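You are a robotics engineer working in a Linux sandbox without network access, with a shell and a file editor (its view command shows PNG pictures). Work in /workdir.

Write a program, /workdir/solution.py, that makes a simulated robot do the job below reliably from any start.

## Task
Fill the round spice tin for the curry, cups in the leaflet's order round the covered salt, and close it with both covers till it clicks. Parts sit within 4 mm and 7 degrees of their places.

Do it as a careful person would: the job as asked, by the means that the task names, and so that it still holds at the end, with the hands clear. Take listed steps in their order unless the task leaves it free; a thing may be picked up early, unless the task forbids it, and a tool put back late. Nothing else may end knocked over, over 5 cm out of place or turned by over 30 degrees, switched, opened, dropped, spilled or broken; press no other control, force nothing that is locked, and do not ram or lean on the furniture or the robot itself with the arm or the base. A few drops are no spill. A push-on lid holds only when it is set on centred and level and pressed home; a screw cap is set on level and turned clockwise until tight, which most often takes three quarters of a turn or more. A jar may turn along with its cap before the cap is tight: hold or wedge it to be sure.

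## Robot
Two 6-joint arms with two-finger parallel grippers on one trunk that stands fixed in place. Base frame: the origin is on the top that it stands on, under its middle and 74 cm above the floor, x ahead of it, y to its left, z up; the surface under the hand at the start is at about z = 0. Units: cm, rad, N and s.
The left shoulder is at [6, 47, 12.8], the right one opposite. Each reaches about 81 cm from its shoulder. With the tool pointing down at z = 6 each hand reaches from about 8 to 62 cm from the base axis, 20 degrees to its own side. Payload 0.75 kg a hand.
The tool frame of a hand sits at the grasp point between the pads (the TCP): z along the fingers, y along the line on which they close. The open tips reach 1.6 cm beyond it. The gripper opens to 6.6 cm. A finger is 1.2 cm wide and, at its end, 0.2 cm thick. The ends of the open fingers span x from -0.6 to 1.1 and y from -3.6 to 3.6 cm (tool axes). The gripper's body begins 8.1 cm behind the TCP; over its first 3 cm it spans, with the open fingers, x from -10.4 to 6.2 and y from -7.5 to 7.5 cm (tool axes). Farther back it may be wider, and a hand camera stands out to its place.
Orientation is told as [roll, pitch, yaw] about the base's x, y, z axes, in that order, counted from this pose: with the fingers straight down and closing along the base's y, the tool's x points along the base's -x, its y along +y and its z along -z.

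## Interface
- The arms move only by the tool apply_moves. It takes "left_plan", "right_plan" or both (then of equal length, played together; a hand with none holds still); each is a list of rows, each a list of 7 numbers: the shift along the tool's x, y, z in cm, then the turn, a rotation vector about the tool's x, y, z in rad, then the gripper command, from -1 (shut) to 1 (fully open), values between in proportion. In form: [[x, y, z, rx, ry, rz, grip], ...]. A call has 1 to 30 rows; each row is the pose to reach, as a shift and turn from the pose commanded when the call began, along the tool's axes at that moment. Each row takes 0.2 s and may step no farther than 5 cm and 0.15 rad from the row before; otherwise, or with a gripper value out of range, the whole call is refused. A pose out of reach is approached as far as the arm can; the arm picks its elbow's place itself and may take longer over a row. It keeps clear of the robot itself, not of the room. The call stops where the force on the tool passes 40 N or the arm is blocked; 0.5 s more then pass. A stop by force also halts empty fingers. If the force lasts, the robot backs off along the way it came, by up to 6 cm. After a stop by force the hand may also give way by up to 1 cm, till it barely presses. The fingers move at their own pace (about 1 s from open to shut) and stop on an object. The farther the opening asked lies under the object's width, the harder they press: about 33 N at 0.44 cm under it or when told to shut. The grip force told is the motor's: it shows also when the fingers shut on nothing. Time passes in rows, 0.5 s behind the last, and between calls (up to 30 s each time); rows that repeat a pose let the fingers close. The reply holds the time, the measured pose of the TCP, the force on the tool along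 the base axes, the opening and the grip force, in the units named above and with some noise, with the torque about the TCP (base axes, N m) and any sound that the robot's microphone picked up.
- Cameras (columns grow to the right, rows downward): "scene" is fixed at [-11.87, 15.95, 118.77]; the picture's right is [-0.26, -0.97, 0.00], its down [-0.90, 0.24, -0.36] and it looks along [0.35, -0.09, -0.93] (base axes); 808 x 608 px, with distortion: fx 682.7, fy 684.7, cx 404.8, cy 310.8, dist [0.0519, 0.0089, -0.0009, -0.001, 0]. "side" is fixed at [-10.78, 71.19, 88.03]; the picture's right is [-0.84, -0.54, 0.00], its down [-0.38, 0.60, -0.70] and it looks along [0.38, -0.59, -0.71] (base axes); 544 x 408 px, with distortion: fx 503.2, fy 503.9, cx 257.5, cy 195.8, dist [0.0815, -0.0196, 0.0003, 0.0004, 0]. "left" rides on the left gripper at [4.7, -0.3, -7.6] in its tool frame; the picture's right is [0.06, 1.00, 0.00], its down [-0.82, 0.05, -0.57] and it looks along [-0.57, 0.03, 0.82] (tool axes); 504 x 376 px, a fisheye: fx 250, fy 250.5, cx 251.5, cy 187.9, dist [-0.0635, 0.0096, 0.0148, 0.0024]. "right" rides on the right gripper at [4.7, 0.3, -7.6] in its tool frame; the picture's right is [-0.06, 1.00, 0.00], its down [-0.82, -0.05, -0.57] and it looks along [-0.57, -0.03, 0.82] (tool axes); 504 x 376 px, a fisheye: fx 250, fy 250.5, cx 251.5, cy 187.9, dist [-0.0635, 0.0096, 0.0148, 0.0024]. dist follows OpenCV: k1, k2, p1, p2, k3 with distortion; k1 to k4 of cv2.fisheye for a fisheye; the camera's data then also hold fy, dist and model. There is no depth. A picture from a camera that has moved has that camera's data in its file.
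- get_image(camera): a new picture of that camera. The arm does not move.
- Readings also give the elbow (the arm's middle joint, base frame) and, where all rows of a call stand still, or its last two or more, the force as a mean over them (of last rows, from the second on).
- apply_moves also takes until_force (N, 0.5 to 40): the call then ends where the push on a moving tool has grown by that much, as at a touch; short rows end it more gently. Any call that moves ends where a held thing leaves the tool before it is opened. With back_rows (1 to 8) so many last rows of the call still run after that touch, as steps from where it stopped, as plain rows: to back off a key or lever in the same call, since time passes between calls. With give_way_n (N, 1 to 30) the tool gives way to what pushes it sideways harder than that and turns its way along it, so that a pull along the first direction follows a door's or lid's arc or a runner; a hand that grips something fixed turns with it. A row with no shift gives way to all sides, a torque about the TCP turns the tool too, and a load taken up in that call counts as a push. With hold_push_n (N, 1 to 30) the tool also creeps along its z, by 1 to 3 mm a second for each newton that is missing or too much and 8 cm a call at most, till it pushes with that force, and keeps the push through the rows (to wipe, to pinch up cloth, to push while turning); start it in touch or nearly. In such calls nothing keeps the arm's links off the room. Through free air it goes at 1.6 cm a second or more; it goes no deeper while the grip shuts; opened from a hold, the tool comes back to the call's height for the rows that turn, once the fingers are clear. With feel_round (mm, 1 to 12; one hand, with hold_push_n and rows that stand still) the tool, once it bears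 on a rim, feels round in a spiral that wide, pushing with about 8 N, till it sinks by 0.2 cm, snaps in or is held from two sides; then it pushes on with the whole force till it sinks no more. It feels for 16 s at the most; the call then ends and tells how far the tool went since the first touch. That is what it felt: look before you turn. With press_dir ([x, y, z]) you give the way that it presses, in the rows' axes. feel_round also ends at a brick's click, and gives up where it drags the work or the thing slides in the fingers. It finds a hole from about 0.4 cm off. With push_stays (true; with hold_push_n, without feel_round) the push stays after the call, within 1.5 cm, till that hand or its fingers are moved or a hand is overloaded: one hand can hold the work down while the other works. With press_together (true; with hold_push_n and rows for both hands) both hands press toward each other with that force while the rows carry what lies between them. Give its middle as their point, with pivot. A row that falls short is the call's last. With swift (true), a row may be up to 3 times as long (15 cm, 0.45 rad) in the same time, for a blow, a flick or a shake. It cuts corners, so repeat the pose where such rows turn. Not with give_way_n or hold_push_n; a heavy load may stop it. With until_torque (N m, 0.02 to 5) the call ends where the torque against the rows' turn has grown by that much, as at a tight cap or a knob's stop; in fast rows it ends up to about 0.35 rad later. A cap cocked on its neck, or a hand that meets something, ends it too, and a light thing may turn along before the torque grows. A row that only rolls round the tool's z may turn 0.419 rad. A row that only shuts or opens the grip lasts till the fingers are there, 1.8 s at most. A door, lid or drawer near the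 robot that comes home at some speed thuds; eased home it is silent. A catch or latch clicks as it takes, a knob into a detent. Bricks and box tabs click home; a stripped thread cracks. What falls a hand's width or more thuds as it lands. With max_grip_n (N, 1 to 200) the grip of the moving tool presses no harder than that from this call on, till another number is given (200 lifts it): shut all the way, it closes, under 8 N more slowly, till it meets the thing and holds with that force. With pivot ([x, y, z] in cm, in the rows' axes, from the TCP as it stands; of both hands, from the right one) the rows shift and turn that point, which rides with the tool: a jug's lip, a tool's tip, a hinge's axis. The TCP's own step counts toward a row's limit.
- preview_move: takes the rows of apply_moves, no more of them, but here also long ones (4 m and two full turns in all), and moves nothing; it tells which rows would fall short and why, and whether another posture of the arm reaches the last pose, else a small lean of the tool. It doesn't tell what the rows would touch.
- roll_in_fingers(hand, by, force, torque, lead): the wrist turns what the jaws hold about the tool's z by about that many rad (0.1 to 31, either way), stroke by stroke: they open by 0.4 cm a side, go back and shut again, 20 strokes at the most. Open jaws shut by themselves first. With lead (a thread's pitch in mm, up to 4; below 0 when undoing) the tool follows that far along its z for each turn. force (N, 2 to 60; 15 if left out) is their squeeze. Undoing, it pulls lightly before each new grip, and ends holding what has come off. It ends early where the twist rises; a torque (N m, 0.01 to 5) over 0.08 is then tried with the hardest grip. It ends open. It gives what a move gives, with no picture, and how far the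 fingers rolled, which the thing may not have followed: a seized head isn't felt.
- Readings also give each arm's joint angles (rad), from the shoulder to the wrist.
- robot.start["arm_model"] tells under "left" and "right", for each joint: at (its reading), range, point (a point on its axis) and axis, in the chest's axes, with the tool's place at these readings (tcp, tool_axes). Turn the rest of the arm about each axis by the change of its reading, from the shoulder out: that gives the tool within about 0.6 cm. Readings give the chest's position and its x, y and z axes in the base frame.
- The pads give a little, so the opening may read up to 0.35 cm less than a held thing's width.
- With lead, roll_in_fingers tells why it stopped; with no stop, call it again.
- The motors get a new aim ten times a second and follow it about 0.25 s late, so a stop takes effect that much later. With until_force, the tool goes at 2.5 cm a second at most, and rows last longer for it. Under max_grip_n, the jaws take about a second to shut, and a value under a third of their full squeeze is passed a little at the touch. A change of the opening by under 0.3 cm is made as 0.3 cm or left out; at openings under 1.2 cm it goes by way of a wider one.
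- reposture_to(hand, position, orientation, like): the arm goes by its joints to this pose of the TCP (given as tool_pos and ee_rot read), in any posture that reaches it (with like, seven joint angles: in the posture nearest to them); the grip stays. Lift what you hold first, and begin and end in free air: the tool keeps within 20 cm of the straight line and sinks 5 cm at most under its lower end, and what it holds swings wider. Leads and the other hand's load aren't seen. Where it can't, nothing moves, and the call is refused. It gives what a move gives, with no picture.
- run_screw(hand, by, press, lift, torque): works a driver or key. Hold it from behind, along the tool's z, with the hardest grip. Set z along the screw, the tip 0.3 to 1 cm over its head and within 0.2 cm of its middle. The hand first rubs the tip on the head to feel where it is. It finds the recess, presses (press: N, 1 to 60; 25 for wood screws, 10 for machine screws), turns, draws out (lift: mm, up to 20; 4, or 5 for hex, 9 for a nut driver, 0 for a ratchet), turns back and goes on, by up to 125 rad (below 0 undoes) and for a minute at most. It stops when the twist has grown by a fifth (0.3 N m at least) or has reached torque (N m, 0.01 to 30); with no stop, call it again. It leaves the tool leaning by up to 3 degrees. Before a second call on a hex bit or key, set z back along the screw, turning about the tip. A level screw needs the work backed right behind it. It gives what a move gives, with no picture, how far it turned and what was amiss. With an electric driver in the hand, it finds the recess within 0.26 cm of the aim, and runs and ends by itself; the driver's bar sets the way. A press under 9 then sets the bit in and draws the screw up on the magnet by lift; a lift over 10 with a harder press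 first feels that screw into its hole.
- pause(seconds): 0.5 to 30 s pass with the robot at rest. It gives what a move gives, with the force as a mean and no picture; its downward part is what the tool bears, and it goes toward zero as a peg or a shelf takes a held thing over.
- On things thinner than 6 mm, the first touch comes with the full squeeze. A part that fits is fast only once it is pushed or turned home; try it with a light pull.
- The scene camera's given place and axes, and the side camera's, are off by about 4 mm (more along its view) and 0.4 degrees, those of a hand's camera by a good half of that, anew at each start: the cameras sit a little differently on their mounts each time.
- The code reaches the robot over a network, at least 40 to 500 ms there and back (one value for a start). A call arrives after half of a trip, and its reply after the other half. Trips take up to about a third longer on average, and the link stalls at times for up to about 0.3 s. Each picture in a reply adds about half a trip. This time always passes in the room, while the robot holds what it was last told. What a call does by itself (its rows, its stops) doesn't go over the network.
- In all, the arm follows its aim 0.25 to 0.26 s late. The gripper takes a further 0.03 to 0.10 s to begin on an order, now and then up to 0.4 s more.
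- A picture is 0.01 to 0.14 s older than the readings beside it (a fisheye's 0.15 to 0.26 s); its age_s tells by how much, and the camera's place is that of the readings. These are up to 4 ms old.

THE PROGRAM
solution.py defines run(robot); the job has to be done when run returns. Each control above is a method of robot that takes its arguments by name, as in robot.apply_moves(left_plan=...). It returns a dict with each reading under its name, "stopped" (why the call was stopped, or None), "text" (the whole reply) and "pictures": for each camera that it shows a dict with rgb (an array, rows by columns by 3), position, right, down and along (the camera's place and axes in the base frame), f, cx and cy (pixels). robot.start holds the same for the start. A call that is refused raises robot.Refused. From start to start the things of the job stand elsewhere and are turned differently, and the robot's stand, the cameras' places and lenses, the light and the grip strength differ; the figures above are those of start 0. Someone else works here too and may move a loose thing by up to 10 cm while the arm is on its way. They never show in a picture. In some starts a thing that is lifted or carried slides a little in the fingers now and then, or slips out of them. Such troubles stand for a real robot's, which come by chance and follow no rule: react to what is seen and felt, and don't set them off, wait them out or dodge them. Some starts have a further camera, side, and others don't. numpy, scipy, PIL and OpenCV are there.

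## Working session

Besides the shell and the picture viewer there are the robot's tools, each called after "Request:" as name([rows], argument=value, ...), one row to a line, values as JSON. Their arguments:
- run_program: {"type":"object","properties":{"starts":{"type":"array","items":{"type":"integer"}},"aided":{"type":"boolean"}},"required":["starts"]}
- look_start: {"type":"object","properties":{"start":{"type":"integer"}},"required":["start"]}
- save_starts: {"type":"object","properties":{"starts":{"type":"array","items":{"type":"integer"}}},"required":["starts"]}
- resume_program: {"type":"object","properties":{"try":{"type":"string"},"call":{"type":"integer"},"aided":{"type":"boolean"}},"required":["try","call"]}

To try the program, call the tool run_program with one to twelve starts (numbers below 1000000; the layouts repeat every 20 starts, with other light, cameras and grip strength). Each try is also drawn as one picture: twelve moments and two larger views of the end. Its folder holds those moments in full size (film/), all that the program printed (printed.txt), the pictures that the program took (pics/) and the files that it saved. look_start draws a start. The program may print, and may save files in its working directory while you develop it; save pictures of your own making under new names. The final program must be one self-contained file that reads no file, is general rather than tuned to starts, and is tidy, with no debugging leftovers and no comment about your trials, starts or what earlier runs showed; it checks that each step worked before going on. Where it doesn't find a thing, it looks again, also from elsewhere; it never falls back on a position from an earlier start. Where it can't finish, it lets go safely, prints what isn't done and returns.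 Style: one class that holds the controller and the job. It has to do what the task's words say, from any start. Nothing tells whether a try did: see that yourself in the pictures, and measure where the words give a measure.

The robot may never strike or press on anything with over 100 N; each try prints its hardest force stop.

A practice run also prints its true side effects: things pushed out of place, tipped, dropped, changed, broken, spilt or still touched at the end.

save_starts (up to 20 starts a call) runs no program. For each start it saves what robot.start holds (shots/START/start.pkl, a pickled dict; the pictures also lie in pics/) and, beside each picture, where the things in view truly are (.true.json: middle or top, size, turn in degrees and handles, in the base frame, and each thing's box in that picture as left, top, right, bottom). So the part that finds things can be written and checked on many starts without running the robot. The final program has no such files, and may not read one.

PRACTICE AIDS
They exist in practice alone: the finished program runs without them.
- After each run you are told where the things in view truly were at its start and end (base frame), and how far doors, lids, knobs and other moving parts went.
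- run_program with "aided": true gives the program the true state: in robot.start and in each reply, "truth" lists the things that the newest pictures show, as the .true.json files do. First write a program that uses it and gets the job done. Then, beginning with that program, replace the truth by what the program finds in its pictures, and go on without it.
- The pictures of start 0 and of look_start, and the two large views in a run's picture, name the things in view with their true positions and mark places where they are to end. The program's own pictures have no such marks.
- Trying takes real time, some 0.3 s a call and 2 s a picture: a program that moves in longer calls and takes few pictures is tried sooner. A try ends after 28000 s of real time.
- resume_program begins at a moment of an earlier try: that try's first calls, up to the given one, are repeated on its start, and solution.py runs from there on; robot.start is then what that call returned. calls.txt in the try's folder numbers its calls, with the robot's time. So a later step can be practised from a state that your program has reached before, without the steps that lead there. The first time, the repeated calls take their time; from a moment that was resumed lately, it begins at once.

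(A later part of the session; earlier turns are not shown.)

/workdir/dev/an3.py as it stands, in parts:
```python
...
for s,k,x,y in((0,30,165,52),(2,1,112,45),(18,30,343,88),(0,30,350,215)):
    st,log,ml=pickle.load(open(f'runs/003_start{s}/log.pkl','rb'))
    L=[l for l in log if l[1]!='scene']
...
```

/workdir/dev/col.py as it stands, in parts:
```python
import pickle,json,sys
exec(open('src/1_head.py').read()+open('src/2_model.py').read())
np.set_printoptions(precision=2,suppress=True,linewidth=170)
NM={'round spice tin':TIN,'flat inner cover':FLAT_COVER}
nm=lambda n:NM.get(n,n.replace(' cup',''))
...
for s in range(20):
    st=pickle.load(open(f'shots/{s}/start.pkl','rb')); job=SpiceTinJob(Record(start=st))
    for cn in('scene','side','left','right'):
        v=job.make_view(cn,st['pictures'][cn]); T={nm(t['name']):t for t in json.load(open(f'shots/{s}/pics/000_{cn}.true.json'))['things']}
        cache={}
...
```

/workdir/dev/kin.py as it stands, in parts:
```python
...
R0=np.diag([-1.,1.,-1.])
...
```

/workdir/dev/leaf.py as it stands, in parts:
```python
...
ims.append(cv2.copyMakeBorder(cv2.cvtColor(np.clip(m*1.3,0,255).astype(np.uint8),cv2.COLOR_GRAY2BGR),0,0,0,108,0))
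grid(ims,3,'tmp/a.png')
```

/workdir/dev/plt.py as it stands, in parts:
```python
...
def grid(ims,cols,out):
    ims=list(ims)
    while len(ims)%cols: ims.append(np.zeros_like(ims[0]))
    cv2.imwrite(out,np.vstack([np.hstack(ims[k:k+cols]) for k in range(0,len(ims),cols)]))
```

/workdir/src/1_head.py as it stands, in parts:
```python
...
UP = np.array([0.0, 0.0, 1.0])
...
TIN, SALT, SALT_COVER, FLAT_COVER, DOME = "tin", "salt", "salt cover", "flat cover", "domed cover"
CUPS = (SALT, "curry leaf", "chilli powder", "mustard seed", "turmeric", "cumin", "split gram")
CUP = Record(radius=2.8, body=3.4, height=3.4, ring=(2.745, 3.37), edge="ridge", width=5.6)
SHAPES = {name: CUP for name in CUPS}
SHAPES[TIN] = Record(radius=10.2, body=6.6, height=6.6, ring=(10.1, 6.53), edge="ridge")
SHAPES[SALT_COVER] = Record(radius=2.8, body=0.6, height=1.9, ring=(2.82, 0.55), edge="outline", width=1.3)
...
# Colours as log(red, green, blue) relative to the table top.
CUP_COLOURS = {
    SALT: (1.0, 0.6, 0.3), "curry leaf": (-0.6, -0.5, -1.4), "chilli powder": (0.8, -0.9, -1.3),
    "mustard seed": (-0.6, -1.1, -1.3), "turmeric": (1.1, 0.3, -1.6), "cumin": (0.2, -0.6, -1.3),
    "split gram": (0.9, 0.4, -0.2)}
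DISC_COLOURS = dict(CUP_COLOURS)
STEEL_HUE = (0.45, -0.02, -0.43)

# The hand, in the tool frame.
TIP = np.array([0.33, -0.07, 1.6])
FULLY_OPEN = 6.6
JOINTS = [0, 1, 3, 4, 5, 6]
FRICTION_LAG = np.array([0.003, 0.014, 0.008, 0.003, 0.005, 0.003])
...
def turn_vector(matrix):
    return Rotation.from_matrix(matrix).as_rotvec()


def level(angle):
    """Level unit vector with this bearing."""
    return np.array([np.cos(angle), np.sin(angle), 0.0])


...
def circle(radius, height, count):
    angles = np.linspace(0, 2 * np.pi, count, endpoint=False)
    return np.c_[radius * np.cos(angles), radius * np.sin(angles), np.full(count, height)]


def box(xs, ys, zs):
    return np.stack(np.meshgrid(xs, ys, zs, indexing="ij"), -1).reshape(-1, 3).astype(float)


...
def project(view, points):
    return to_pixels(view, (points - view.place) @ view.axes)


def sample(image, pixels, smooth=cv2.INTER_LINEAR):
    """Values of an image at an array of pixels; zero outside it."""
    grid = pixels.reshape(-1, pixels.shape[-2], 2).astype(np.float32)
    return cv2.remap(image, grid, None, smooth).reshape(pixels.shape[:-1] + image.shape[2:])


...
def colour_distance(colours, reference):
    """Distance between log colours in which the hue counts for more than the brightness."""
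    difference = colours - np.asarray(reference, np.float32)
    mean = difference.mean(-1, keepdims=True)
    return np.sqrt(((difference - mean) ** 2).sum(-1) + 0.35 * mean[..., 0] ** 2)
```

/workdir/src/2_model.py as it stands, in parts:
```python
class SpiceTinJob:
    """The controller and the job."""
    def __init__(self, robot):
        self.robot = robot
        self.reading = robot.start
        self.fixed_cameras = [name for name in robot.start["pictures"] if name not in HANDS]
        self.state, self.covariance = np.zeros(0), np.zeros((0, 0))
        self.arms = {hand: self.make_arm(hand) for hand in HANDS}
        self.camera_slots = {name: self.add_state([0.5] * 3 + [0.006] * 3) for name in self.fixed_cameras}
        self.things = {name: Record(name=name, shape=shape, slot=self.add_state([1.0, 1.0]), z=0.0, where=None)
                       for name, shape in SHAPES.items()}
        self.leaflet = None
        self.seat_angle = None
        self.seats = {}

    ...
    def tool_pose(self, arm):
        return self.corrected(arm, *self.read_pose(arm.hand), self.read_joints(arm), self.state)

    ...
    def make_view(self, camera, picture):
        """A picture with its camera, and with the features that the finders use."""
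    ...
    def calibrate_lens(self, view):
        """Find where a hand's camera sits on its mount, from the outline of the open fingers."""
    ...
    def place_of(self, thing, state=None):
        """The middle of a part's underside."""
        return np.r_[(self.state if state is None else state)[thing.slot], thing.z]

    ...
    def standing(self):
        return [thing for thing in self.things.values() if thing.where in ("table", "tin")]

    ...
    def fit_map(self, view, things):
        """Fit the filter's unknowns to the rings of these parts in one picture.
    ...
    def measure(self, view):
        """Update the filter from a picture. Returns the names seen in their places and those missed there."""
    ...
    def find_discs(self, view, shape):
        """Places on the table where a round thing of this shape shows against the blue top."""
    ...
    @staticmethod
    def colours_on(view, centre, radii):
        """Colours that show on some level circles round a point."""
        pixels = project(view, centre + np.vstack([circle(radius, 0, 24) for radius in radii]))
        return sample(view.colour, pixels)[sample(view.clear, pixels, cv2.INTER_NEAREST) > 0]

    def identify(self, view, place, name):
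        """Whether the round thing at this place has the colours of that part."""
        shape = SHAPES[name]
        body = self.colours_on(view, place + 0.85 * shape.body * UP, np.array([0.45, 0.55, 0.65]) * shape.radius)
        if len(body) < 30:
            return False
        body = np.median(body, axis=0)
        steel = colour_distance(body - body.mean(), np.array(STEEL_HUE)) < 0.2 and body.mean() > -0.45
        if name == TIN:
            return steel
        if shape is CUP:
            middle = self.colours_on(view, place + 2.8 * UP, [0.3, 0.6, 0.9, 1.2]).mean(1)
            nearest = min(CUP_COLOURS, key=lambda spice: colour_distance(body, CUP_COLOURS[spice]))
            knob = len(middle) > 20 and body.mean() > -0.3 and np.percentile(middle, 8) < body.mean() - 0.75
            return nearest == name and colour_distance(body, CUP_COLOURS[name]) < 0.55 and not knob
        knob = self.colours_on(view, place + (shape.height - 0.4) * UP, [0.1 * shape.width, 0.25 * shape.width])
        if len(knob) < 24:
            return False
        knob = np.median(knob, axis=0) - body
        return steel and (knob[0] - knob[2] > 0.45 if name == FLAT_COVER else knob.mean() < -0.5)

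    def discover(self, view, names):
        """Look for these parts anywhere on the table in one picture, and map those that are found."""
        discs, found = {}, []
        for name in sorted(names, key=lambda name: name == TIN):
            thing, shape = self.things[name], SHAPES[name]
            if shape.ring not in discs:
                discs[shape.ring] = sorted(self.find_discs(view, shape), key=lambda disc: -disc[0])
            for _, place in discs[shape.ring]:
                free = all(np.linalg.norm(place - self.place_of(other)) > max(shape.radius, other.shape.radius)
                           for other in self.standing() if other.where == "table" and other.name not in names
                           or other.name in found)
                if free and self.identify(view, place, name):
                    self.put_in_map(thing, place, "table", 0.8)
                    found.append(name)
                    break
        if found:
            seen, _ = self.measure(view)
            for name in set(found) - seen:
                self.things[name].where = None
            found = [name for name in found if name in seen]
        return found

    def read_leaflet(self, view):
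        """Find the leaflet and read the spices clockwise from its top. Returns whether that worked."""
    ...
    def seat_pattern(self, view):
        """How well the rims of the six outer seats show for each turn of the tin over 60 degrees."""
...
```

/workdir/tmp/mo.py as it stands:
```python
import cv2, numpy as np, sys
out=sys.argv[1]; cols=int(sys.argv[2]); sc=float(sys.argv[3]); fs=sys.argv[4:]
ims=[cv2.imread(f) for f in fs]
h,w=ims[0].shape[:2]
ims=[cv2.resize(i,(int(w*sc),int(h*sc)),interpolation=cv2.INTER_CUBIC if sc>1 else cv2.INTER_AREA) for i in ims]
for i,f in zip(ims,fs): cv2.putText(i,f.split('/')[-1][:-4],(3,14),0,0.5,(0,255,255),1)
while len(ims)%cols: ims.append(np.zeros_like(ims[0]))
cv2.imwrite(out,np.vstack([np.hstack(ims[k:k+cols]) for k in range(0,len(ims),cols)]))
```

View /workdir/start0/pics/000_scene.png

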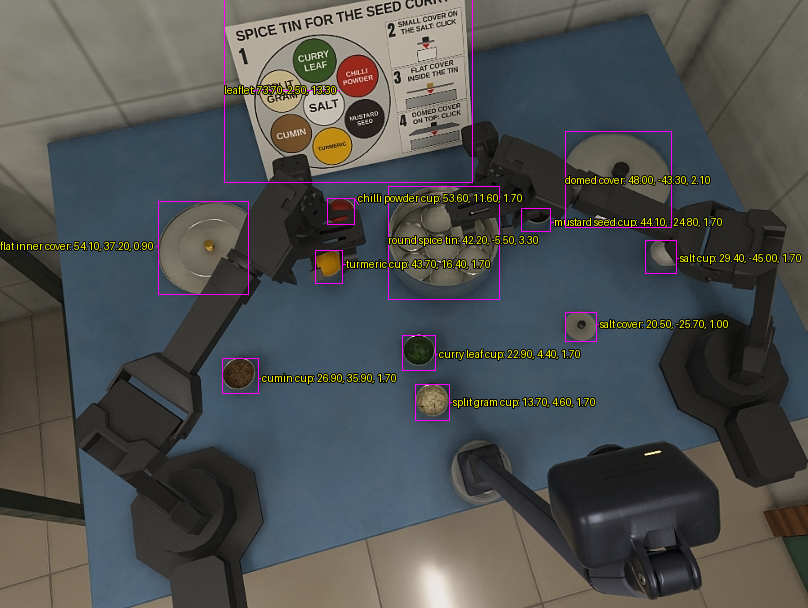

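```bash
cd /workdir; python - <<'E'
import re
s=open('src/1_head.py').read()
a=s.index('CUP_COLOURS = {'); b=s.index('# The hand, in the tool frame.')
s=s[:a]+'''CUP_COLOURS = {
    SALT: (0.8, 0.53, 0.31), "curry leaf": (-0.55, -0.54, -1.2), "chilli powder": (0.57, -0.82, -1.23),
    "mustard seed": (-0.75, -1.13, -1.36), "turmeric": (0.86, 0.26, -1.52), "cumin": (-0.02, -0.53, -1.07),
    "split gram": (0.66, 0.33, -0.12)}
DISC_COLOURS = {
    SALT: (1.05, 0.78, 0.57), "curry leaf": (-0.04, 0.03, -0.72), "chilli powder": (0.82, -0.54, -0.94),
    "mustard seed": (-0.33, -0.72, -0.92), "turmeric": (1.0, 0.5, -1.15), "cumin": (0.54, 0.0, -0.63),
    "split gram": (0.99, 0.67, 0.31)}
STEEL_HUE = (0.27, 0.0, -0.28)

'''+s[b:]
open('src/1_head.py','w').write(s)
E
cat > dev/col2.py <<'E'
import pickle,json,sys
exec(open('src/1_head.py').read()+open('src/2_model.py').read())
np.set_printoptions(precision=2,suppress=True,linewidth=170)
NM={'round spice tin':TIN,'flat inner cover':FLAT_COVER}
nm=lambda n:NM.get(n,n.replace(' cup',''))
from collections import defaultdict
A=defaultdict(list); tiles=defaultdict(list)
for s in range(20):
    st=pickle.load(open(f'shots/{s}/start.pkl','rb')); job=SpiceTinJob(Record(start=st))
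    for cn in('scene','side','left','right'):
        v=job.make_view(cn,st['pictures'][cn]); T={nm(t['name']):t for t in json.load(open(f'shots/{s}/pics/000_{cn}.true.json'))['things']}
        D=job.find_discs(v,CUP)
        for n in(SALT,SALT_COVER,'split gram'):
            if n not in T: continue
            d=[(sc,p) for sc,p in D if np.linalg.norm(p[:2]-T[n]['centre'][:2])<4]
            if not d: continue
            p=d[0][1]
            c=job.colours_on(v,p+2.9*UP,[.3,.6,.9,1.2,1.5,1.8])
            m=c.mean(1); med=np.median(c,0)
            px=project(v,p+circle(2.8,3.3,12))
            A[n].append([med[0]-med[2],med.mean(),np.median(np.abs(m-np.median(m))),np.percentile(m,3)-np.median(m),np.ptp(px,axis=0).max(),s])
            g=project(v,p+box(np.linspace(4,-4,64),np.linspace(4,-4,64),[3.2])).reshape(64,64,2)
            tiles[n].append(sample(st['pictures'][cn]['rgb'],g)[...,::-1])
for n in A:
    a=np.array(A[n]); print(n,len(a)); print(np.percentile(a[:,:5],[0,5,50,95,100],axis=0))
sys.path.insert(0,'dev'); import plt
al=[]
for n in tiles:
    t=tiles[n]; 
    while len(t)%18: t.append(np.zeros_like(t[0]))
    al+=t
plt.grid(al,18,'tmp/a.png')
E
python dev/col2.py
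```

```text
salt cover 36
[[ 0.46 -0.14  0.05 -1.06 17.85]
 [ 0.49 -0.08  0.06 -1.02 19.01]
 [ 0.54  0.09  0.1  -0.82 27.6 ]
 [ 0.56  0.45  0.23 -0.65 47.54]
 [ 0.58  1.05  0.32 -0.51 54.83]]
split gram 40
[[ 0.76 -0.08  0.02 -0.4  16.89]
 [ 0.76 -0.06  0.04 -0.35 18.63]
 [ 0.79  0.35  0.07 -0.24 28.15]
 [ 0.81  0.45  0.11 -0.17 46.16]
 [ 0.82  0.48  0.14 -0.12 53.5 ]]
salt 42
[[ 0.47  0.21  0.02 -1.24 15.41]
 [ 0.47  0.34  0.04 -0.39 18.26]
 [ 0.49  0.64  0.05 -0.24 29.6 ]
 [ 0.51  0.73  0.08 -0.16 51.02]
 [ 0.53  0.73  0.13 -0.14 53.3 ]]
```

View /workdir/tmp/a.png

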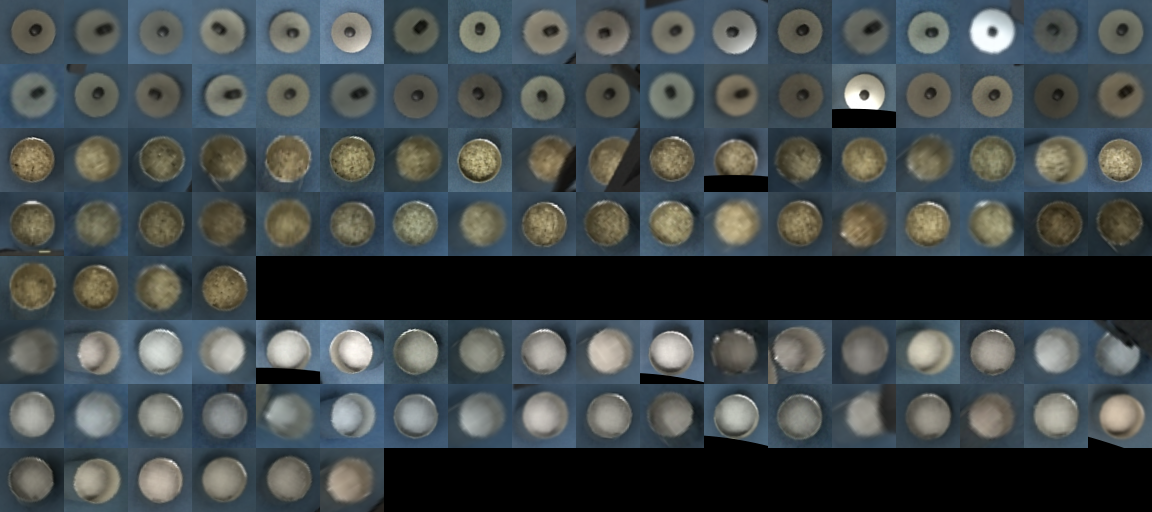

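```bash
cd /workdir; python - <<'E'
s=open('src/1_head.py').read()
s=s.replace("0.35 * mean[..., 0] ** 2","0.12 * mean[..., 0] ** 2")
open('src/1_head.py','w').write(s)
s=open('src/2_model.py').read()
a=s.index('        body = np.median(body, axis=0)\n'); b=s.index('    def discover(')
s=s[:a]+'''        body = np.median(body, axis=0)
        if shape is CUP:
            middle = self.colours_on(view, place + 2.9 * UP, np.arange(0.3, 1.9, 0.3)).mean(1)
            knob = name == SALT and np.percentile(middle, 3) < np.median(middle) - 0.45
            nearest = min(CUP_COLOURS, key=lambda spice: colour_distance(body, CUP_COLOURS[spice]))
            return nearest == name and colour_distance(body, CUP_COLOURS[name]) < 0.4 and not knob
        if colour_distance(body - body.mean(), STEEL_HUE) > 0.2 or body.mean() < -0.45:
            return False
        knob = self.colours_on(view, place + (shape.height - 0.4) * UP, [0.1 * shape.width, 0.25 * shape.width])
        if len(knob) < 24:
            return False
        knob = np.median(knob, axis=0) - body
        if name == TIN:
            return knob[0] - knob[2] < 0.3 and knob.mean() > -0.6
        return knob[0] - knob[2] > 0.45 if name == FLAT_COVER else knob.mean() < -0.3

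'''+s[b:]
open('src/2_model.py','w').write(s)
s=open('src/1_head.py').read()
s=s.replace('ring=(10.1, 6.53), edge="ridge")','ring=(10.1, 6.53), edge="ridge", width=2.0)')
open('src/1_head.py','w').write(s)
E
cat > dev/t_disc.py <<'E'
import pickle,json,sys,time
exec(open('src/1_head.py').read()+open('src/2_model.py').read())
np.set_printoptions(precision=2,suppress=True,linewidth=170)
NM={'round spice tin':TIN,'flat inner cover':FLAT_COVER}
nm=lambda n:NM.get(n,n.replace(' cup',''))
for s in range(20):
    st=pickle.load(open(f'shots/{s}/start.pkl','rb')); job=SpiceTinJob(Record(start=st))
    T={}
    for cn in st['pictures']: T.update({nm(t['name']):t for t in json.load(open(f'shots/{s}/pics/000_{cn}.true.json'))['things']})
    t0=time.time(); out=[]
    for cn in('scene','side','left','right'):
        v=job.make_view(cn,st['pictures'][cn])
        if v.arm: out.append('L%d'%job.calibrate_lens(v))
        seen,missed=job.measure(v)
        f=job.discover(v,[n for n,t in job.things.items() if t.where is None])
        out.append(f'{cn}:{len(seen)}+{len(f)}'+(f' missed{missed}' if missed else ''))
        if not v.arm and not job.leaflet: job.read_leaflet(v)
    err={n:np.linalg.norm(job.place_of(t)[:2]-T[n]['centre'][:2]) for n,t in job.things.items() if t.where and n in T}
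    lf=job.leaflet
    if lf:
        a=np.radians(T['leaflet']['yaw']+90); c=np.r_[T['leaflet']['centre'][:2],0]-9.9*level(a)
        le=(lf.order==list(CUPS[1:]),(lf.place-c)[:2].round(1).tolist(),round(lf.yaw-a,2))
    else: le=None
    print(s,' '.join(out),'| max err %.2f'%max(err.values()),[n for n in err if err[n]>1.2],'nf',[n for n,t in job.things.items() if not t.where],le,'%.1fs'%(time.time()-t0))
E
python dev/t_disc.py
```

```text
0 scene:0+5 side:4+2 L1 left:6+1 L1 right:2+1 | max err 0.38 [] nf ['mustard seed', 'domed cover'] (True, [0.3, -0.4], np.float64(-0.01)) 2.2sTraceback (most recent call last):
  File "/workdir/dev/t_disc.py", line 21, in <module>
    a=np.radians(T['leaflet']['yaw']+90); c=np.r_[T['leaflet']['centre'][:2],0]-9.9*level(a)
                 ~^^^^^^^^^^^
KeyError: 'leaflet'
```

```bash
cd /workdir; sed -i "s/    if lf:/    if lf and 'leaflet' not in T: le=(lf.order==list(CUPS[1:]),lf.place.round(1).tolist())\n    elif lf:/; s/round(lf.yaw-a,2)/float(round(lf.yaw-a,2))/" dev/t_disc.py; python dev/t_disc.py
```

```text
0 scene:0+5 side:4+2 L1 left:6+1 L1 right:2+1 | max err 0.38 [] nf ['mustard seed', 'domed cover'] (True, [0.3, -0.4], -0.01) 2.4s
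1 scene:0+8 side:4+1 L1 left:5+1 L1 right:6+0 | max err 0.27 [] nf ['tin'] (True, [61.4, 8.8, 0.0]) 2.3s
2 scene:0+8 side:6+2 L1 left:7+0 L1 right:3+1 | max err 0.64 [] nf [] (True, [0.5, -0.5], 0.02) 2.2s
3 scene:0+7 side:5+1 L1 left:4+1 L1 right:7+0 | max err 0.34 [] nf ['split gram', 'salt cover'] (True, [-0.0, -0.4], 0.01) 2.8s
4 scene:0+7 side:2+2 L1 left:4+2 L1 right:7+0 | max err 0.33 [] nf [] (True, [-0.5, 0.2], 0.0) 2.6s
5 scene:0+6 side:4+2 L1 left:3+3 L1 right:5+0 | max err 0.95 [] nf [] (True, [-0.5, -1.3], -0.0) 2.9s
6 scene:0+9 side:6+0 L1 left:7+1 L1 right:7+1 | max err 0.39 [] nf [] (True, [-0.0, 0.0], 0.02) 3.5s
7 scene:0+7 side:6+1 L1 left:4+1 L1 right:3+0 | max err 0.47 [] nf ['salt', 'mustard seed'] (True, [-0.2, -0.4], 0.01) 2.9s
8 scene:0+10 side:6+1 missed{'domed cover'} L1 left:1+0 missed{'mustard seed', 'domed cover'} L1 right:2+0 missed{'salt cover', 'domed cover', 'tin'} | max err 37.38 ['tin', 'domed cover'] nf [] (True, [-0.6, -0.4], -0.01) 2.2s
9 scene:0+9 side:4+2 L1 left:6+0 L1 right:6+0 missed{'tin'} | max err 1.17 [] nf [] (True, [-1.8, 0.6], -0.01) 2.6s
10 scene:0+5 side:1+4 L1 left:5+0 L1 right:6+2 | max err 0.45 [] nf [] (True, [0.0, 0.0], 0.01) 3.4s
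11 scene:0+7 side:3+0 L1 left:4+2 L1 right:4+1 | max err 0.78 [] nf ['tin'] (True, [-1.2, 0.5], 0.0) 3.7s
12 scene:0+9 side:8+0 L1 left:3+1 L1 right:3+0 | max err 0.34 [] nf ['domed cover'] (True, [-0.6, -0.3], 0.0) 3.0s
13 scene:0+8 side:1+1 L1 left:4+0 missed{'salt cover'} L1 right:4+1 | max err 0.72 [] nf ['cumin'] (True, [-0.7, -1.4], 0.03) 2.3s
14 scene:0+9 side:3+2 L1 left:7+0 L1 right:3+0 | max err 0.43 [] nf [] None 2.2s
15 scene:0+5 side:5+1 L1 left:0+2 L1 right:5+1 | max err 0.68 [] nf ['mustard seed', 'flat cover'] (True, [-0.0, -0.2], 0.01) 2.9s
16 scene:0+9 side:8+2 L1 left:5+0 L1 right:7+0 | max err 0.95 [] nf [] (True, [0.8, -0.6], -0.02) 1.7s
17 scene:0+8 side:0+2 missed{'domed cover'} L1 left:4+0 missed{'domed cover'} L1 right:2+1 missed{'domed cover', 'tin'} | max err 25.47 ['tin', 'domed cover'] nf [] (True, [-0.4, 0.2], 0.01) 2.8s
18 scene:0+10 side:6+0 L1 left:4+0 L1 right:4+1 | max err 0.52 [] nf [] (True, [0.1, 0.3], 0.0) 2.3s
19 scene:0+7 side:3+0 L1 left:2+2 L1 right:2+0 | max err 18.58 ['split gram'] nf ['salt cover', 'domed cover'] (True, [-0.2, 0.0], -0.01) 2.7s
```

```bash
cd /workdir; python tmp/mo.py tmp/a.png 2 0.9 shots/{8,17,19,14}/pics/000_scene.png
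cat > dev/t_d2.py <<'E'
import pickle,json,sys,time
exec(open('src/1_head.py').read()+open('src/2_model.py').read())
np.set_printoptions(precision=2,suppress=True,linewidth=170)
for s in (8,17,19,9,13):
    st=pickle.load(open(f'shots/{s}/start.pkl','rb')); job=SpiceTinJob(Record(start=st))
    for cn in('scene','side','left','right'):
        v=job.make_view(cn,st['pictures'][cn])
        if v.arm: job.calibrate_lens(v)
        print(s,cn,{k:round(float(x),2) for k,x in job.fit_map(v,job.standing())[2].items() if x<.8})
        seen,missed=job.measure(v)
        f=job.discover(v,[n for n,t in job.things.items() if t.where is None])
        print('   ',[(n,job.place_of(job.things[n])[:2].round(0).tolist()) for n in f])
E
python dev/t_d2.py
```

```text
8 scene {}
    [('salt', [21.0, -20.0]), ('curry leaf', [-4.0, 33.0]), ('chilli powder', [23.0, 19.0]), ('mustard seed', [39.0, -15.0]), ('turmeric', [14.0, 8.0]), ('cumin', [20.0, 37.0]), ('split gram', [11.0, -1.0]), ('salt cover', [20.0, -34.0]), ('flat cover', [39.0, 28.0]), ('domed cover', [34.0, 2.0])]
8 side {'domed cover': 0.1}
    [('tin', [37.0, -31.0])]
8 left {'mustard seed': 0.0, 'domed cover': 0.03}
    []
8 right {'mustard seed': 0.6, 'tin': 0.18, 'salt cover': 0.22, 'domed cover': 0.07}
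    []
17 scene {}
    [('salt', [17.0, -21.0]), ('curry leaf', [31.0, 13.0]), ('chilli powder', [26.0, 30.0]), ('mustard seed', [19.0, 2.0]), ('turmeric', [46.0, 12.0]), ('cumin', [8.0, 32.0]), ('salt cover', [20.0, -30.0]), ('domed cover', [39.0, -4.0])]
17 side {'domed cover': 0.34}
    [('flat cover', [55.0, 41.0]), ('tin', [43.0, -21.0])]
17 left {'domed cover': 0.03}
    []
17 right {'tin': 0.05, 'domed cover': 0.05}
    [('split gram', [27.0, -43.0])]
19 scene {}
    [('salt', [15.0, -33.0]), ('curry leaf', [8.0, 30.0]), ('mustard seed', [16.0, 8.0]), ('turmeric', [50.0, 2.0]), ('split gram', [22.0, -9.0]), ('flat cover', [43.0, 45.0]), ('tin', [34.0, 7.0])]
19 side {'tin': 0.6}
    []
19 left {}
    [('chilli powder', [38.0, 27.0]), ('cumin', [25.0, 35.0])]
19 right {}
    []
9 scene {}
    [('salt', [15.0, -31.0]), ('curry leaf', [22.0, 19.0]), ('chilli powder', [31.0, 25.0]), ('turmeric', [11.0, 13.0]), ('cumin', [50.0, 3.0]), ('split gram', [53.0, -10.0]), ('salt cover', [34.0, -23.0]), ('flat cover', [57.0, 33.0]), ('tin', [17.0, -10.0])]
9 side {}
    [('mustard seed', [33.0, -50.0]), ('domed cover', [51.0, -47.0])]
9 left {}
    []
9 right {'tin': 0.26}
    []
13 scene {}
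    [('salt', [27.0, -38.0]), ('curry leaf', [29.0, 30.0]), ('chilli powder', [17.0, 18.0]), ('mustard seed', [23.0, -7.0]), ('turmeric', [27.0, 42.0]), ('split gram', [24.0, 3.0]), ('salt cover', [41.0, -19.0]), ('domed cover', [44.0, -44.0])]
13 side {}
    [('flat cover', [52.0, 38.0])]
13 left {'salt cover': 0.28}
    []
13 right {}
    [('tin', [42.0, -1.0])]
```

View /workdir/tmp/a.png

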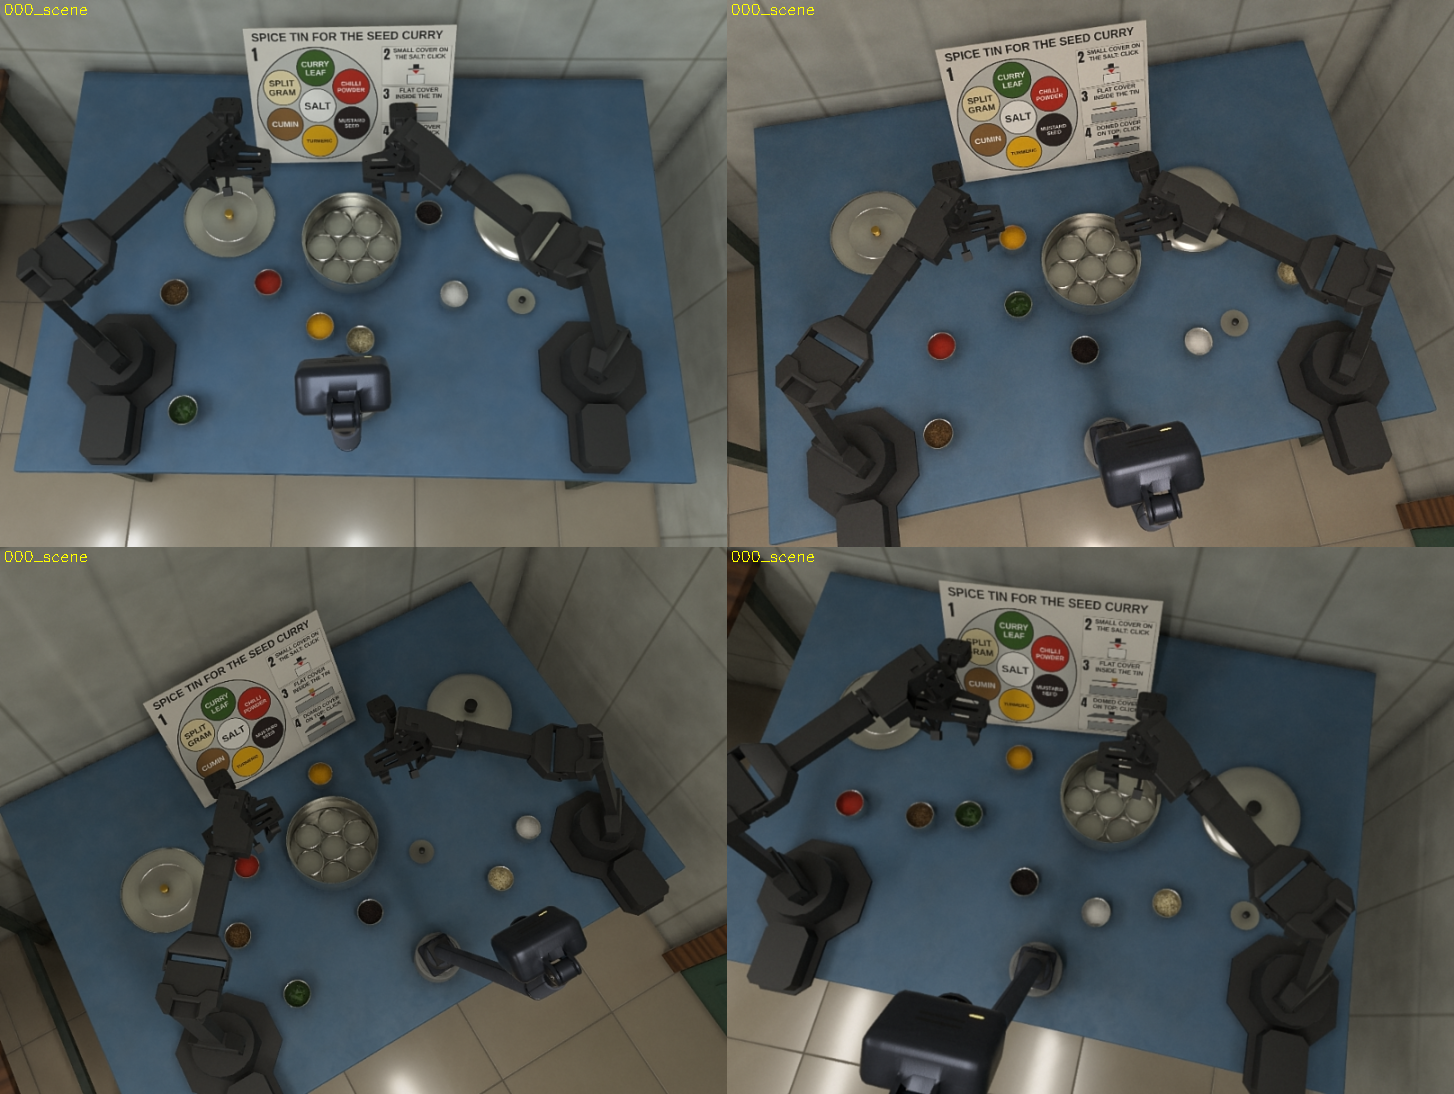

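```bash
cd /workdir; cat > dev/col3.py <<'E'
import pickle,json,sys
exec(open('src/1_head.py').read()+open('src/2_model.py').read())
np.set_printoptions(precision=3,suppress=True,linewidth=170)
NM={'round spice tin':TIN,'flat inner cover':FLAT_COVER}
nm=lambda n:NM.get(n,n.replace(' cup',''))
from collections import defaultdict
A=defaultdict(list)
for s in range(20):
    st=pickle.load(open(f'shots/{s}/start.pkl','rb')); job=SpiceTinJob(Record(start=st))
    for cn in('scene','side','left','right'):
        v=job.make_view(cn,st['pictures'][cn]); T={nm(t['name']):t for t in json.load(open(f'shots/{s}/pics/000_{cn}.true.json'))['things']}
        for hyp in (TIN,DOME,FLAT_COVER):
          sh=SHAPES[hyp]; D=job.find_discs(v,sh)
          for sc,p in D:
            c=[(np.linalg.norm(p[:2]-T[n]['centre'][:2]),n) for n in (TIN,DOME,FLAT_COVER) if n in T]
            if not c or min(c)[0]>9: n='none'
            else: n=min(c)[1]
            P=p+.85*sh.body*UP+np.vstack([circle(r,0,48) for r in np.arange(2.5,8,1)])
            px=project(v,P).reshape(-1,48,2); ok=sample(v.clear,px,cv2.INTER_NEAREST)>0
            b=sample(v.colour,px).mean(2); d=np.abs(b-np.roll(b,1,1))[ok&np.roll(ok,1,1)]
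            body=np.median(job.colours_on(v,p+.85*sh.body*UP,np.array([.45,.55,.65])*sh.radius),0)
            k=job.colours_on(v,p+(sh.height-.4)*UP,[.1*sh.width,.25*sh.width])
            k=np.median(k,0)-body if len(k)>=24 else np.full(3,np.nan)
            A[hyp,n].append([np.percentile(d,70),k.mean(),k[0]-k[2],sc])
for n in sorted(A):
    a=np.array(A[n]); print(n,len(a)); print(np.nanpercentile(a,[0,10,50,90,100],axis=0).T)
E
python dev/col3.py 2>&1 | grep -v Warn
```

```text
('domed cover', 'domed cover') 27
[[ 0.012  0.013  0.017  0.022  0.028]
 [-1.163 -1.161 -1.113 -1.058 -0.99 ]
 [-0.1   -0.095 -0.075 -0.057  0.003]
 [ 0.702  0.759  0.983  1.     1.   ]]
('domed cover', 'flat cover') 17
[[ 0.012  0.015  0.02   0.027  0.051]
 [-0.428 -0.397 -0.104  0.06   0.097]
 [ 0.008  0.012  0.071  0.781  0.946]
 [ 0.61   0.644  0.749  0.809  0.836]]
('domed cover', 'none') 36
[[ 0.029  0.036  0.054  0.082  0.125]
 [-0.311 -0.016  0.22   0.314  0.427]
 [-0.033 -0.01   0.026  0.078  0.086]
 [ 0.622  0.664  0.722  0.795  0.842]]
('domed cover', 'tin') 27
[[ 0.063  0.083  0.105  0.124  0.137]
 [-0.367 -0.229  0.014  0.168  0.456]
 [-0.042 -0.024 -0.009  0.009  0.019]
 [ 0.601  0.615  0.896  0.993  1.   ]]
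('flat cover', 'domed cover') 26
[[ 0.012  0.014  0.019  0.023  0.03 ]
 [-1.435 -1.32  -1.061 -0.759 -0.212]
 [-0.102 -0.097 -0.067 -0.024 -0.004]
 [ 0.608  0.678  0.762  0.888  0.959]]
('flat cover', 'flat cover') 32
[[ 0.013  0.014  0.02   0.029  0.056]
 [-0.469 -0.459 -0.364 -0.264 -0.108]
 [ 0.18   0.763  0.979  1.09   1.129]
 [ 0.624  0.866  0.998  1.     1.   ]]
('flat cover', 'none') 33
[[ 0.029  0.034  0.056  0.083  0.107]
 [-0.292 -0.095  0.11   0.253  0.324]
 [-0.102 -0.06   0.001  0.038  0.052]
 [ 0.603  0.614  0.643  0.715  0.79 ]]
('flat cover', 'tin') 11
[[ 0.073  0.073  0.091  0.112  0.119]
 [-0.279 -0.067  0.094  0.155  0.543]
 [-0.079 -0.037 -0.006  0.013  0.026]
 [ 0.611  0.621  0.663  0.764  0.86 ]]
('tin', 'domed cover') 22
[[ 0.013  0.017  0.021  0.025  0.026]
 [-1.11  -1.074 -0.792 -0.251 -0.115]
 [-0.094 -0.077 -0.021  0.004  0.02 ]
 [ 0.721  0.867  0.967  0.994  1.   ]]
('tin', 'flat cover') 12
[[ 0.014  0.016  0.022  0.029  0.056]
 [-0.358 -0.348 -0.194 -0.101  0.084]
 [ 0.036  0.111  0.246  0.686  0.802]
 [ 0.644  0.655  0.751  0.812  0.827]]
('tin', 'none') 33
[[ 0.031  0.036  0.055  0.083  0.116]
 [-0.286 -0.108  0.105  0.183  0.317]
 [-0.066 -0.047 -0.003  0.021  0.04 ]
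 [ 0.611  0.635  0.705  0.768  0.817]]
('tin', 'tin') 39
[[ 0.071  0.099  0.117  0.134  0.154]
 [-0.373 -0.179  0.048  0.203  0.399]
 [-0.073 -0.032 -0.005  0.007  0.032]
 [ 0.607  0.697  0.968  0.999  1.   ]]
```

```bash
cd /workdir; python - <<'E'
s=open('src/2_model.py').read()
a=s.index('        knob = self.colours_on(view, place + (shape.height - 0.4)'); b=s.index('    def discover(')
s=s[:a]+'''        if name == TIN:
            floor = [self.colours_on(view, place + 5.6 * UP, [radius], 48).mean(1) for radius in range(3, 8)]
            return np.percentile(np.abs(np.diff(np.concatenate(floor))), 70) > 0.062
        knob = self.colours_on(view, place + (shape.height - 0.4) * UP, [0.1 * shape.width, 0.25 * shape.width])
        if len(knob) < 24:
            return False
        knob = np.median(knob, axis=0) - body
        if name == FLAT_COVER:
            return knob[0] - knob[2] > 0.45
        return knob.mean() < (-0.7 if name == DOME else -0.3)

'''+s[b:]
s=s.replace('knob = name == SALT and np.percentile','knob = name in (SALT, "split gram") and np.percentile')
s=s.replace('def colours_on(view, centre, radii):','def colours_on(view, centre, radii, count=24):').replace('circle(radius, 0, 24) for radius in radii','circle(radius, 0, count) for radius in radii')
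open('src/2_model.py','w').write(s)
s=open('src/1_head.py').read()
s=s.replace('ring=(10.1, 6.53), edge="ridge", width=2.0)','ring=(10.1, 6.53), edge="ridge")')
open('src/1_head.py','w').write(s)
E
python dev/t_disc.py
```

```text
0 scene:0+5 side:4+2 L1 left:6+1 L1 right:2+1 | max err 0.38 [] nf ['mustard seed', 'domed cover'] (True, [0.3, -0.4], -0.01) 2.6s
1 scene:0+8 side:4+1 L1 left:5+1 L1 right:6+0 | max err 0.27 [] nf ['tin'] (True, [61.4, 8.8, 0.0]) 3.2s
2 scene:0+8 side:6+2 L1 left:7+0 L1 right:3+1 | max err 0.64 [] nf [] (True, [0.5, -0.5], 0.02) 2.7s
3 scene:0+7 side:5+1 L1 left:4+1 L1 right:7+0 | max err 0.34 [] nf ['split gram', 'salt cover'] (True, [-0.0, -0.4], 0.01) 3.9s
4 scene:0+7 side:2+2 L1 left:4+2 L1 right:7+0 | max err 0.33 [] nf [] (True, [-0.5, 0.2], 0.0) 3.0s
5 scene:0+6 side:4+2 L1 left:3+3 L1 right:5+0 | max err 0.95 [] nf [] (True, [-0.5, -1.3], -0.0) 2.4s
6 scene:0+9 side:6+0 L1 left:7+1 L1 right:7+1 | max err 0.39 [] nf [] (True, [-0.0, 0.0], 0.02) 2.4s
7 scene:0+7 side:6+1 L1 left:4+1 L1 right:3+0 | max err 0.47 [] nf ['salt', 'mustard seed'] (True, [-0.2, -0.4], 0.01) 2.2s
8 scene:0+10 side:7+1 L1 left:3+0 L1 right:5+0 | max err 0.14 [] nf [] (True, [-0.3, -0.4], -0.01) 2.3s
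9 scene:0+9 side:4+2 L1 left:6+0 L1 right:6+0 missed{'tin'} | max err 1.17 [] nf [] (True, [-1.8, 0.6], -0.01) 2.2s
10 scene:0+5 side:1+4 L1 left:5+0 L1 right:6+2 | max err 0.45 [] nf [] (True, [0.0, 0.0], 0.01) 3.5s
11 scene:0+7 side:3+0 L1 left:4+2 L1 right:4+1 | max err 0.78 [] nf ['tin'] (True, [-1.2, 0.5], 0.0) 2.8s
12 scene:0+9 side:8+0 L1 left:3+1 L1 right:3+0 | max err 0.34 [] nf ['domed cover'] (True, [-0.6, -0.3], 0.0) 2.1s
13 scene:0+8 side:1+1 L1 left:4+0 missed{'salt cover'} L1 right:4+1 | max err 0.72 [] nf ['cumin'] (True, [-0.7, -1.4], 0.03) 3.8s
14 scene:0+9 side:3+2 L1 left:7+0 L1 right:3+0 | max err 0.43 [] nf [] None 3.6s
15 scene:0+5 side:5+1 L1 left:0+2 L1 right:5+1 | max err 0.68 [] nf ['mustard seed', 'flat cover'] (True, [-0.0, -0.2], 0.01) 3.5s
16 scene:0+9 side:8+2 L1 left:5+0 L1 right:7+0 | max err 0.95 [] nf [] (True, [0.8, -0.6], -0.02) 2.9s
17 scene:0+8 side:0+2 missed{'tin'} L1 left:5+0 L1 right:4+1 | max err 0.57 [] nf [] (True, [-0.3, 0.4], -0.02) 2.3s
18 scene:0+10 side:6+0 L1 left:4+0 L1 right:4+1 | max err 0.52 [] nf [] (True, [0.1, 0.3], 0.0) 2.7s
19 scene:0+8 side:3+0 L1 left:2+2 L1 right:2+0 | max err 0.30 [] nf ['domed cover'] (True, [-0.1, -0.1], -0.0) 2.1s
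```

```bash
cd /workdir; cat > dev/t_ekf.py <<'E'
import pickle,json,sys,time
exec(open('src/1_head.py').read()+open('src/2_model.py').read())
np.set_printoptions(precision=2,suppress=True,linewidth=190)
NM={'round spice tin':TIN,'flat inner cover':FLAT_COVER}
nm=lambda n:NM.get(n,n.replace(' cup',''))
for s in map(int,sys.argv[1:]):
    st,log,mlog=pickle.load(open(f'runs/003_start{s}/log.pkl','rb')); job=SpiceTinJob(Record(start=st))
    T={}
    for cn in('scene','side','left','right'):
        T.update({nm(t['name']):t for t in json.load(open(f'shots/{s}/pics/000_{cn}.true.json'))['things']})
        v=job.make_view(cn,st['pictures'][cn])
        if v.arm: job.calibrate_lens(v)
        job.measure(v); job.discover(v,[n for n,t in job.things.items() if t.where is None])
    pat=np.zeros(120)
    for tag,cam,r,last in log:
        job.reading=last; t0=time.time()
        for t in r.get('truth',[]) if isinstance(r.get('truth'),list) else []: T.setdefault(nm(t['name']),t)
        v=job.make_view(cam,r['pictures'][cam])
        if v.arm: p0,R0=job.tool_pose(v.arm)
        seen,missed=job.measure(v); un=[n for n,t in job.things.items() if t.where is None]
        if un: job.discover(v,un)
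        if not v.arm: continue
        p1,R1=job.tool_pose(v.arm)
        err=np.array([job.place_of(t)[:2]-T[n]['centre'][:2] for n,t in job.things.items() if t.where and n in T])
        ex=''
        if TIN in seen:
            q=job.seat_pattern(v); pat+=q; ex='seat %.1f (%.3f) acc %.1f true %.1f'%(q.argmax()/2,q.max()-np.median(q),pat.argmax()/2,(T[TIN]['yaw']+30)%60)
        print(s,tag,cam,len(seen),missed or '','inn',p1-p0,np.degrees(turn_vector(R1@R0.T)),'map',err.mean(0),err.std(0),ex,'%.1fs'%(time.time()-t0))
E
python dev/t_ekf.py 0 | cut -c1-200
```

```text
Traceback (most recent call last):
  File "/workdir/dev/t_ekf.py", line 27, in <module>
    q=job.seat_pattern(v); pat+=q; ex='seat %.1f (%.3f) acc %.1f true %.1f'%(q.argmax()/2,q.max()-np.median(q),pat.argmax()/2,(T[TIN]['yaw']+30)%60)
  File "<string>", line 634, in seat_pattern
  File "<string>", line 435, in in_sight
  File "<string>", line 136, in sample
cv2.error: OpenCV(4.12.0) /io/opencv/modules/imgproc/src/imgwarp.cpp:1713: error: (-215:Assertion failed) dst.cols < SHRT_MAX && dst.rows < SHRT_MAX && src.cols < SHRT_MAX && src.rows < SHRT_MAX in function 'remap'
```

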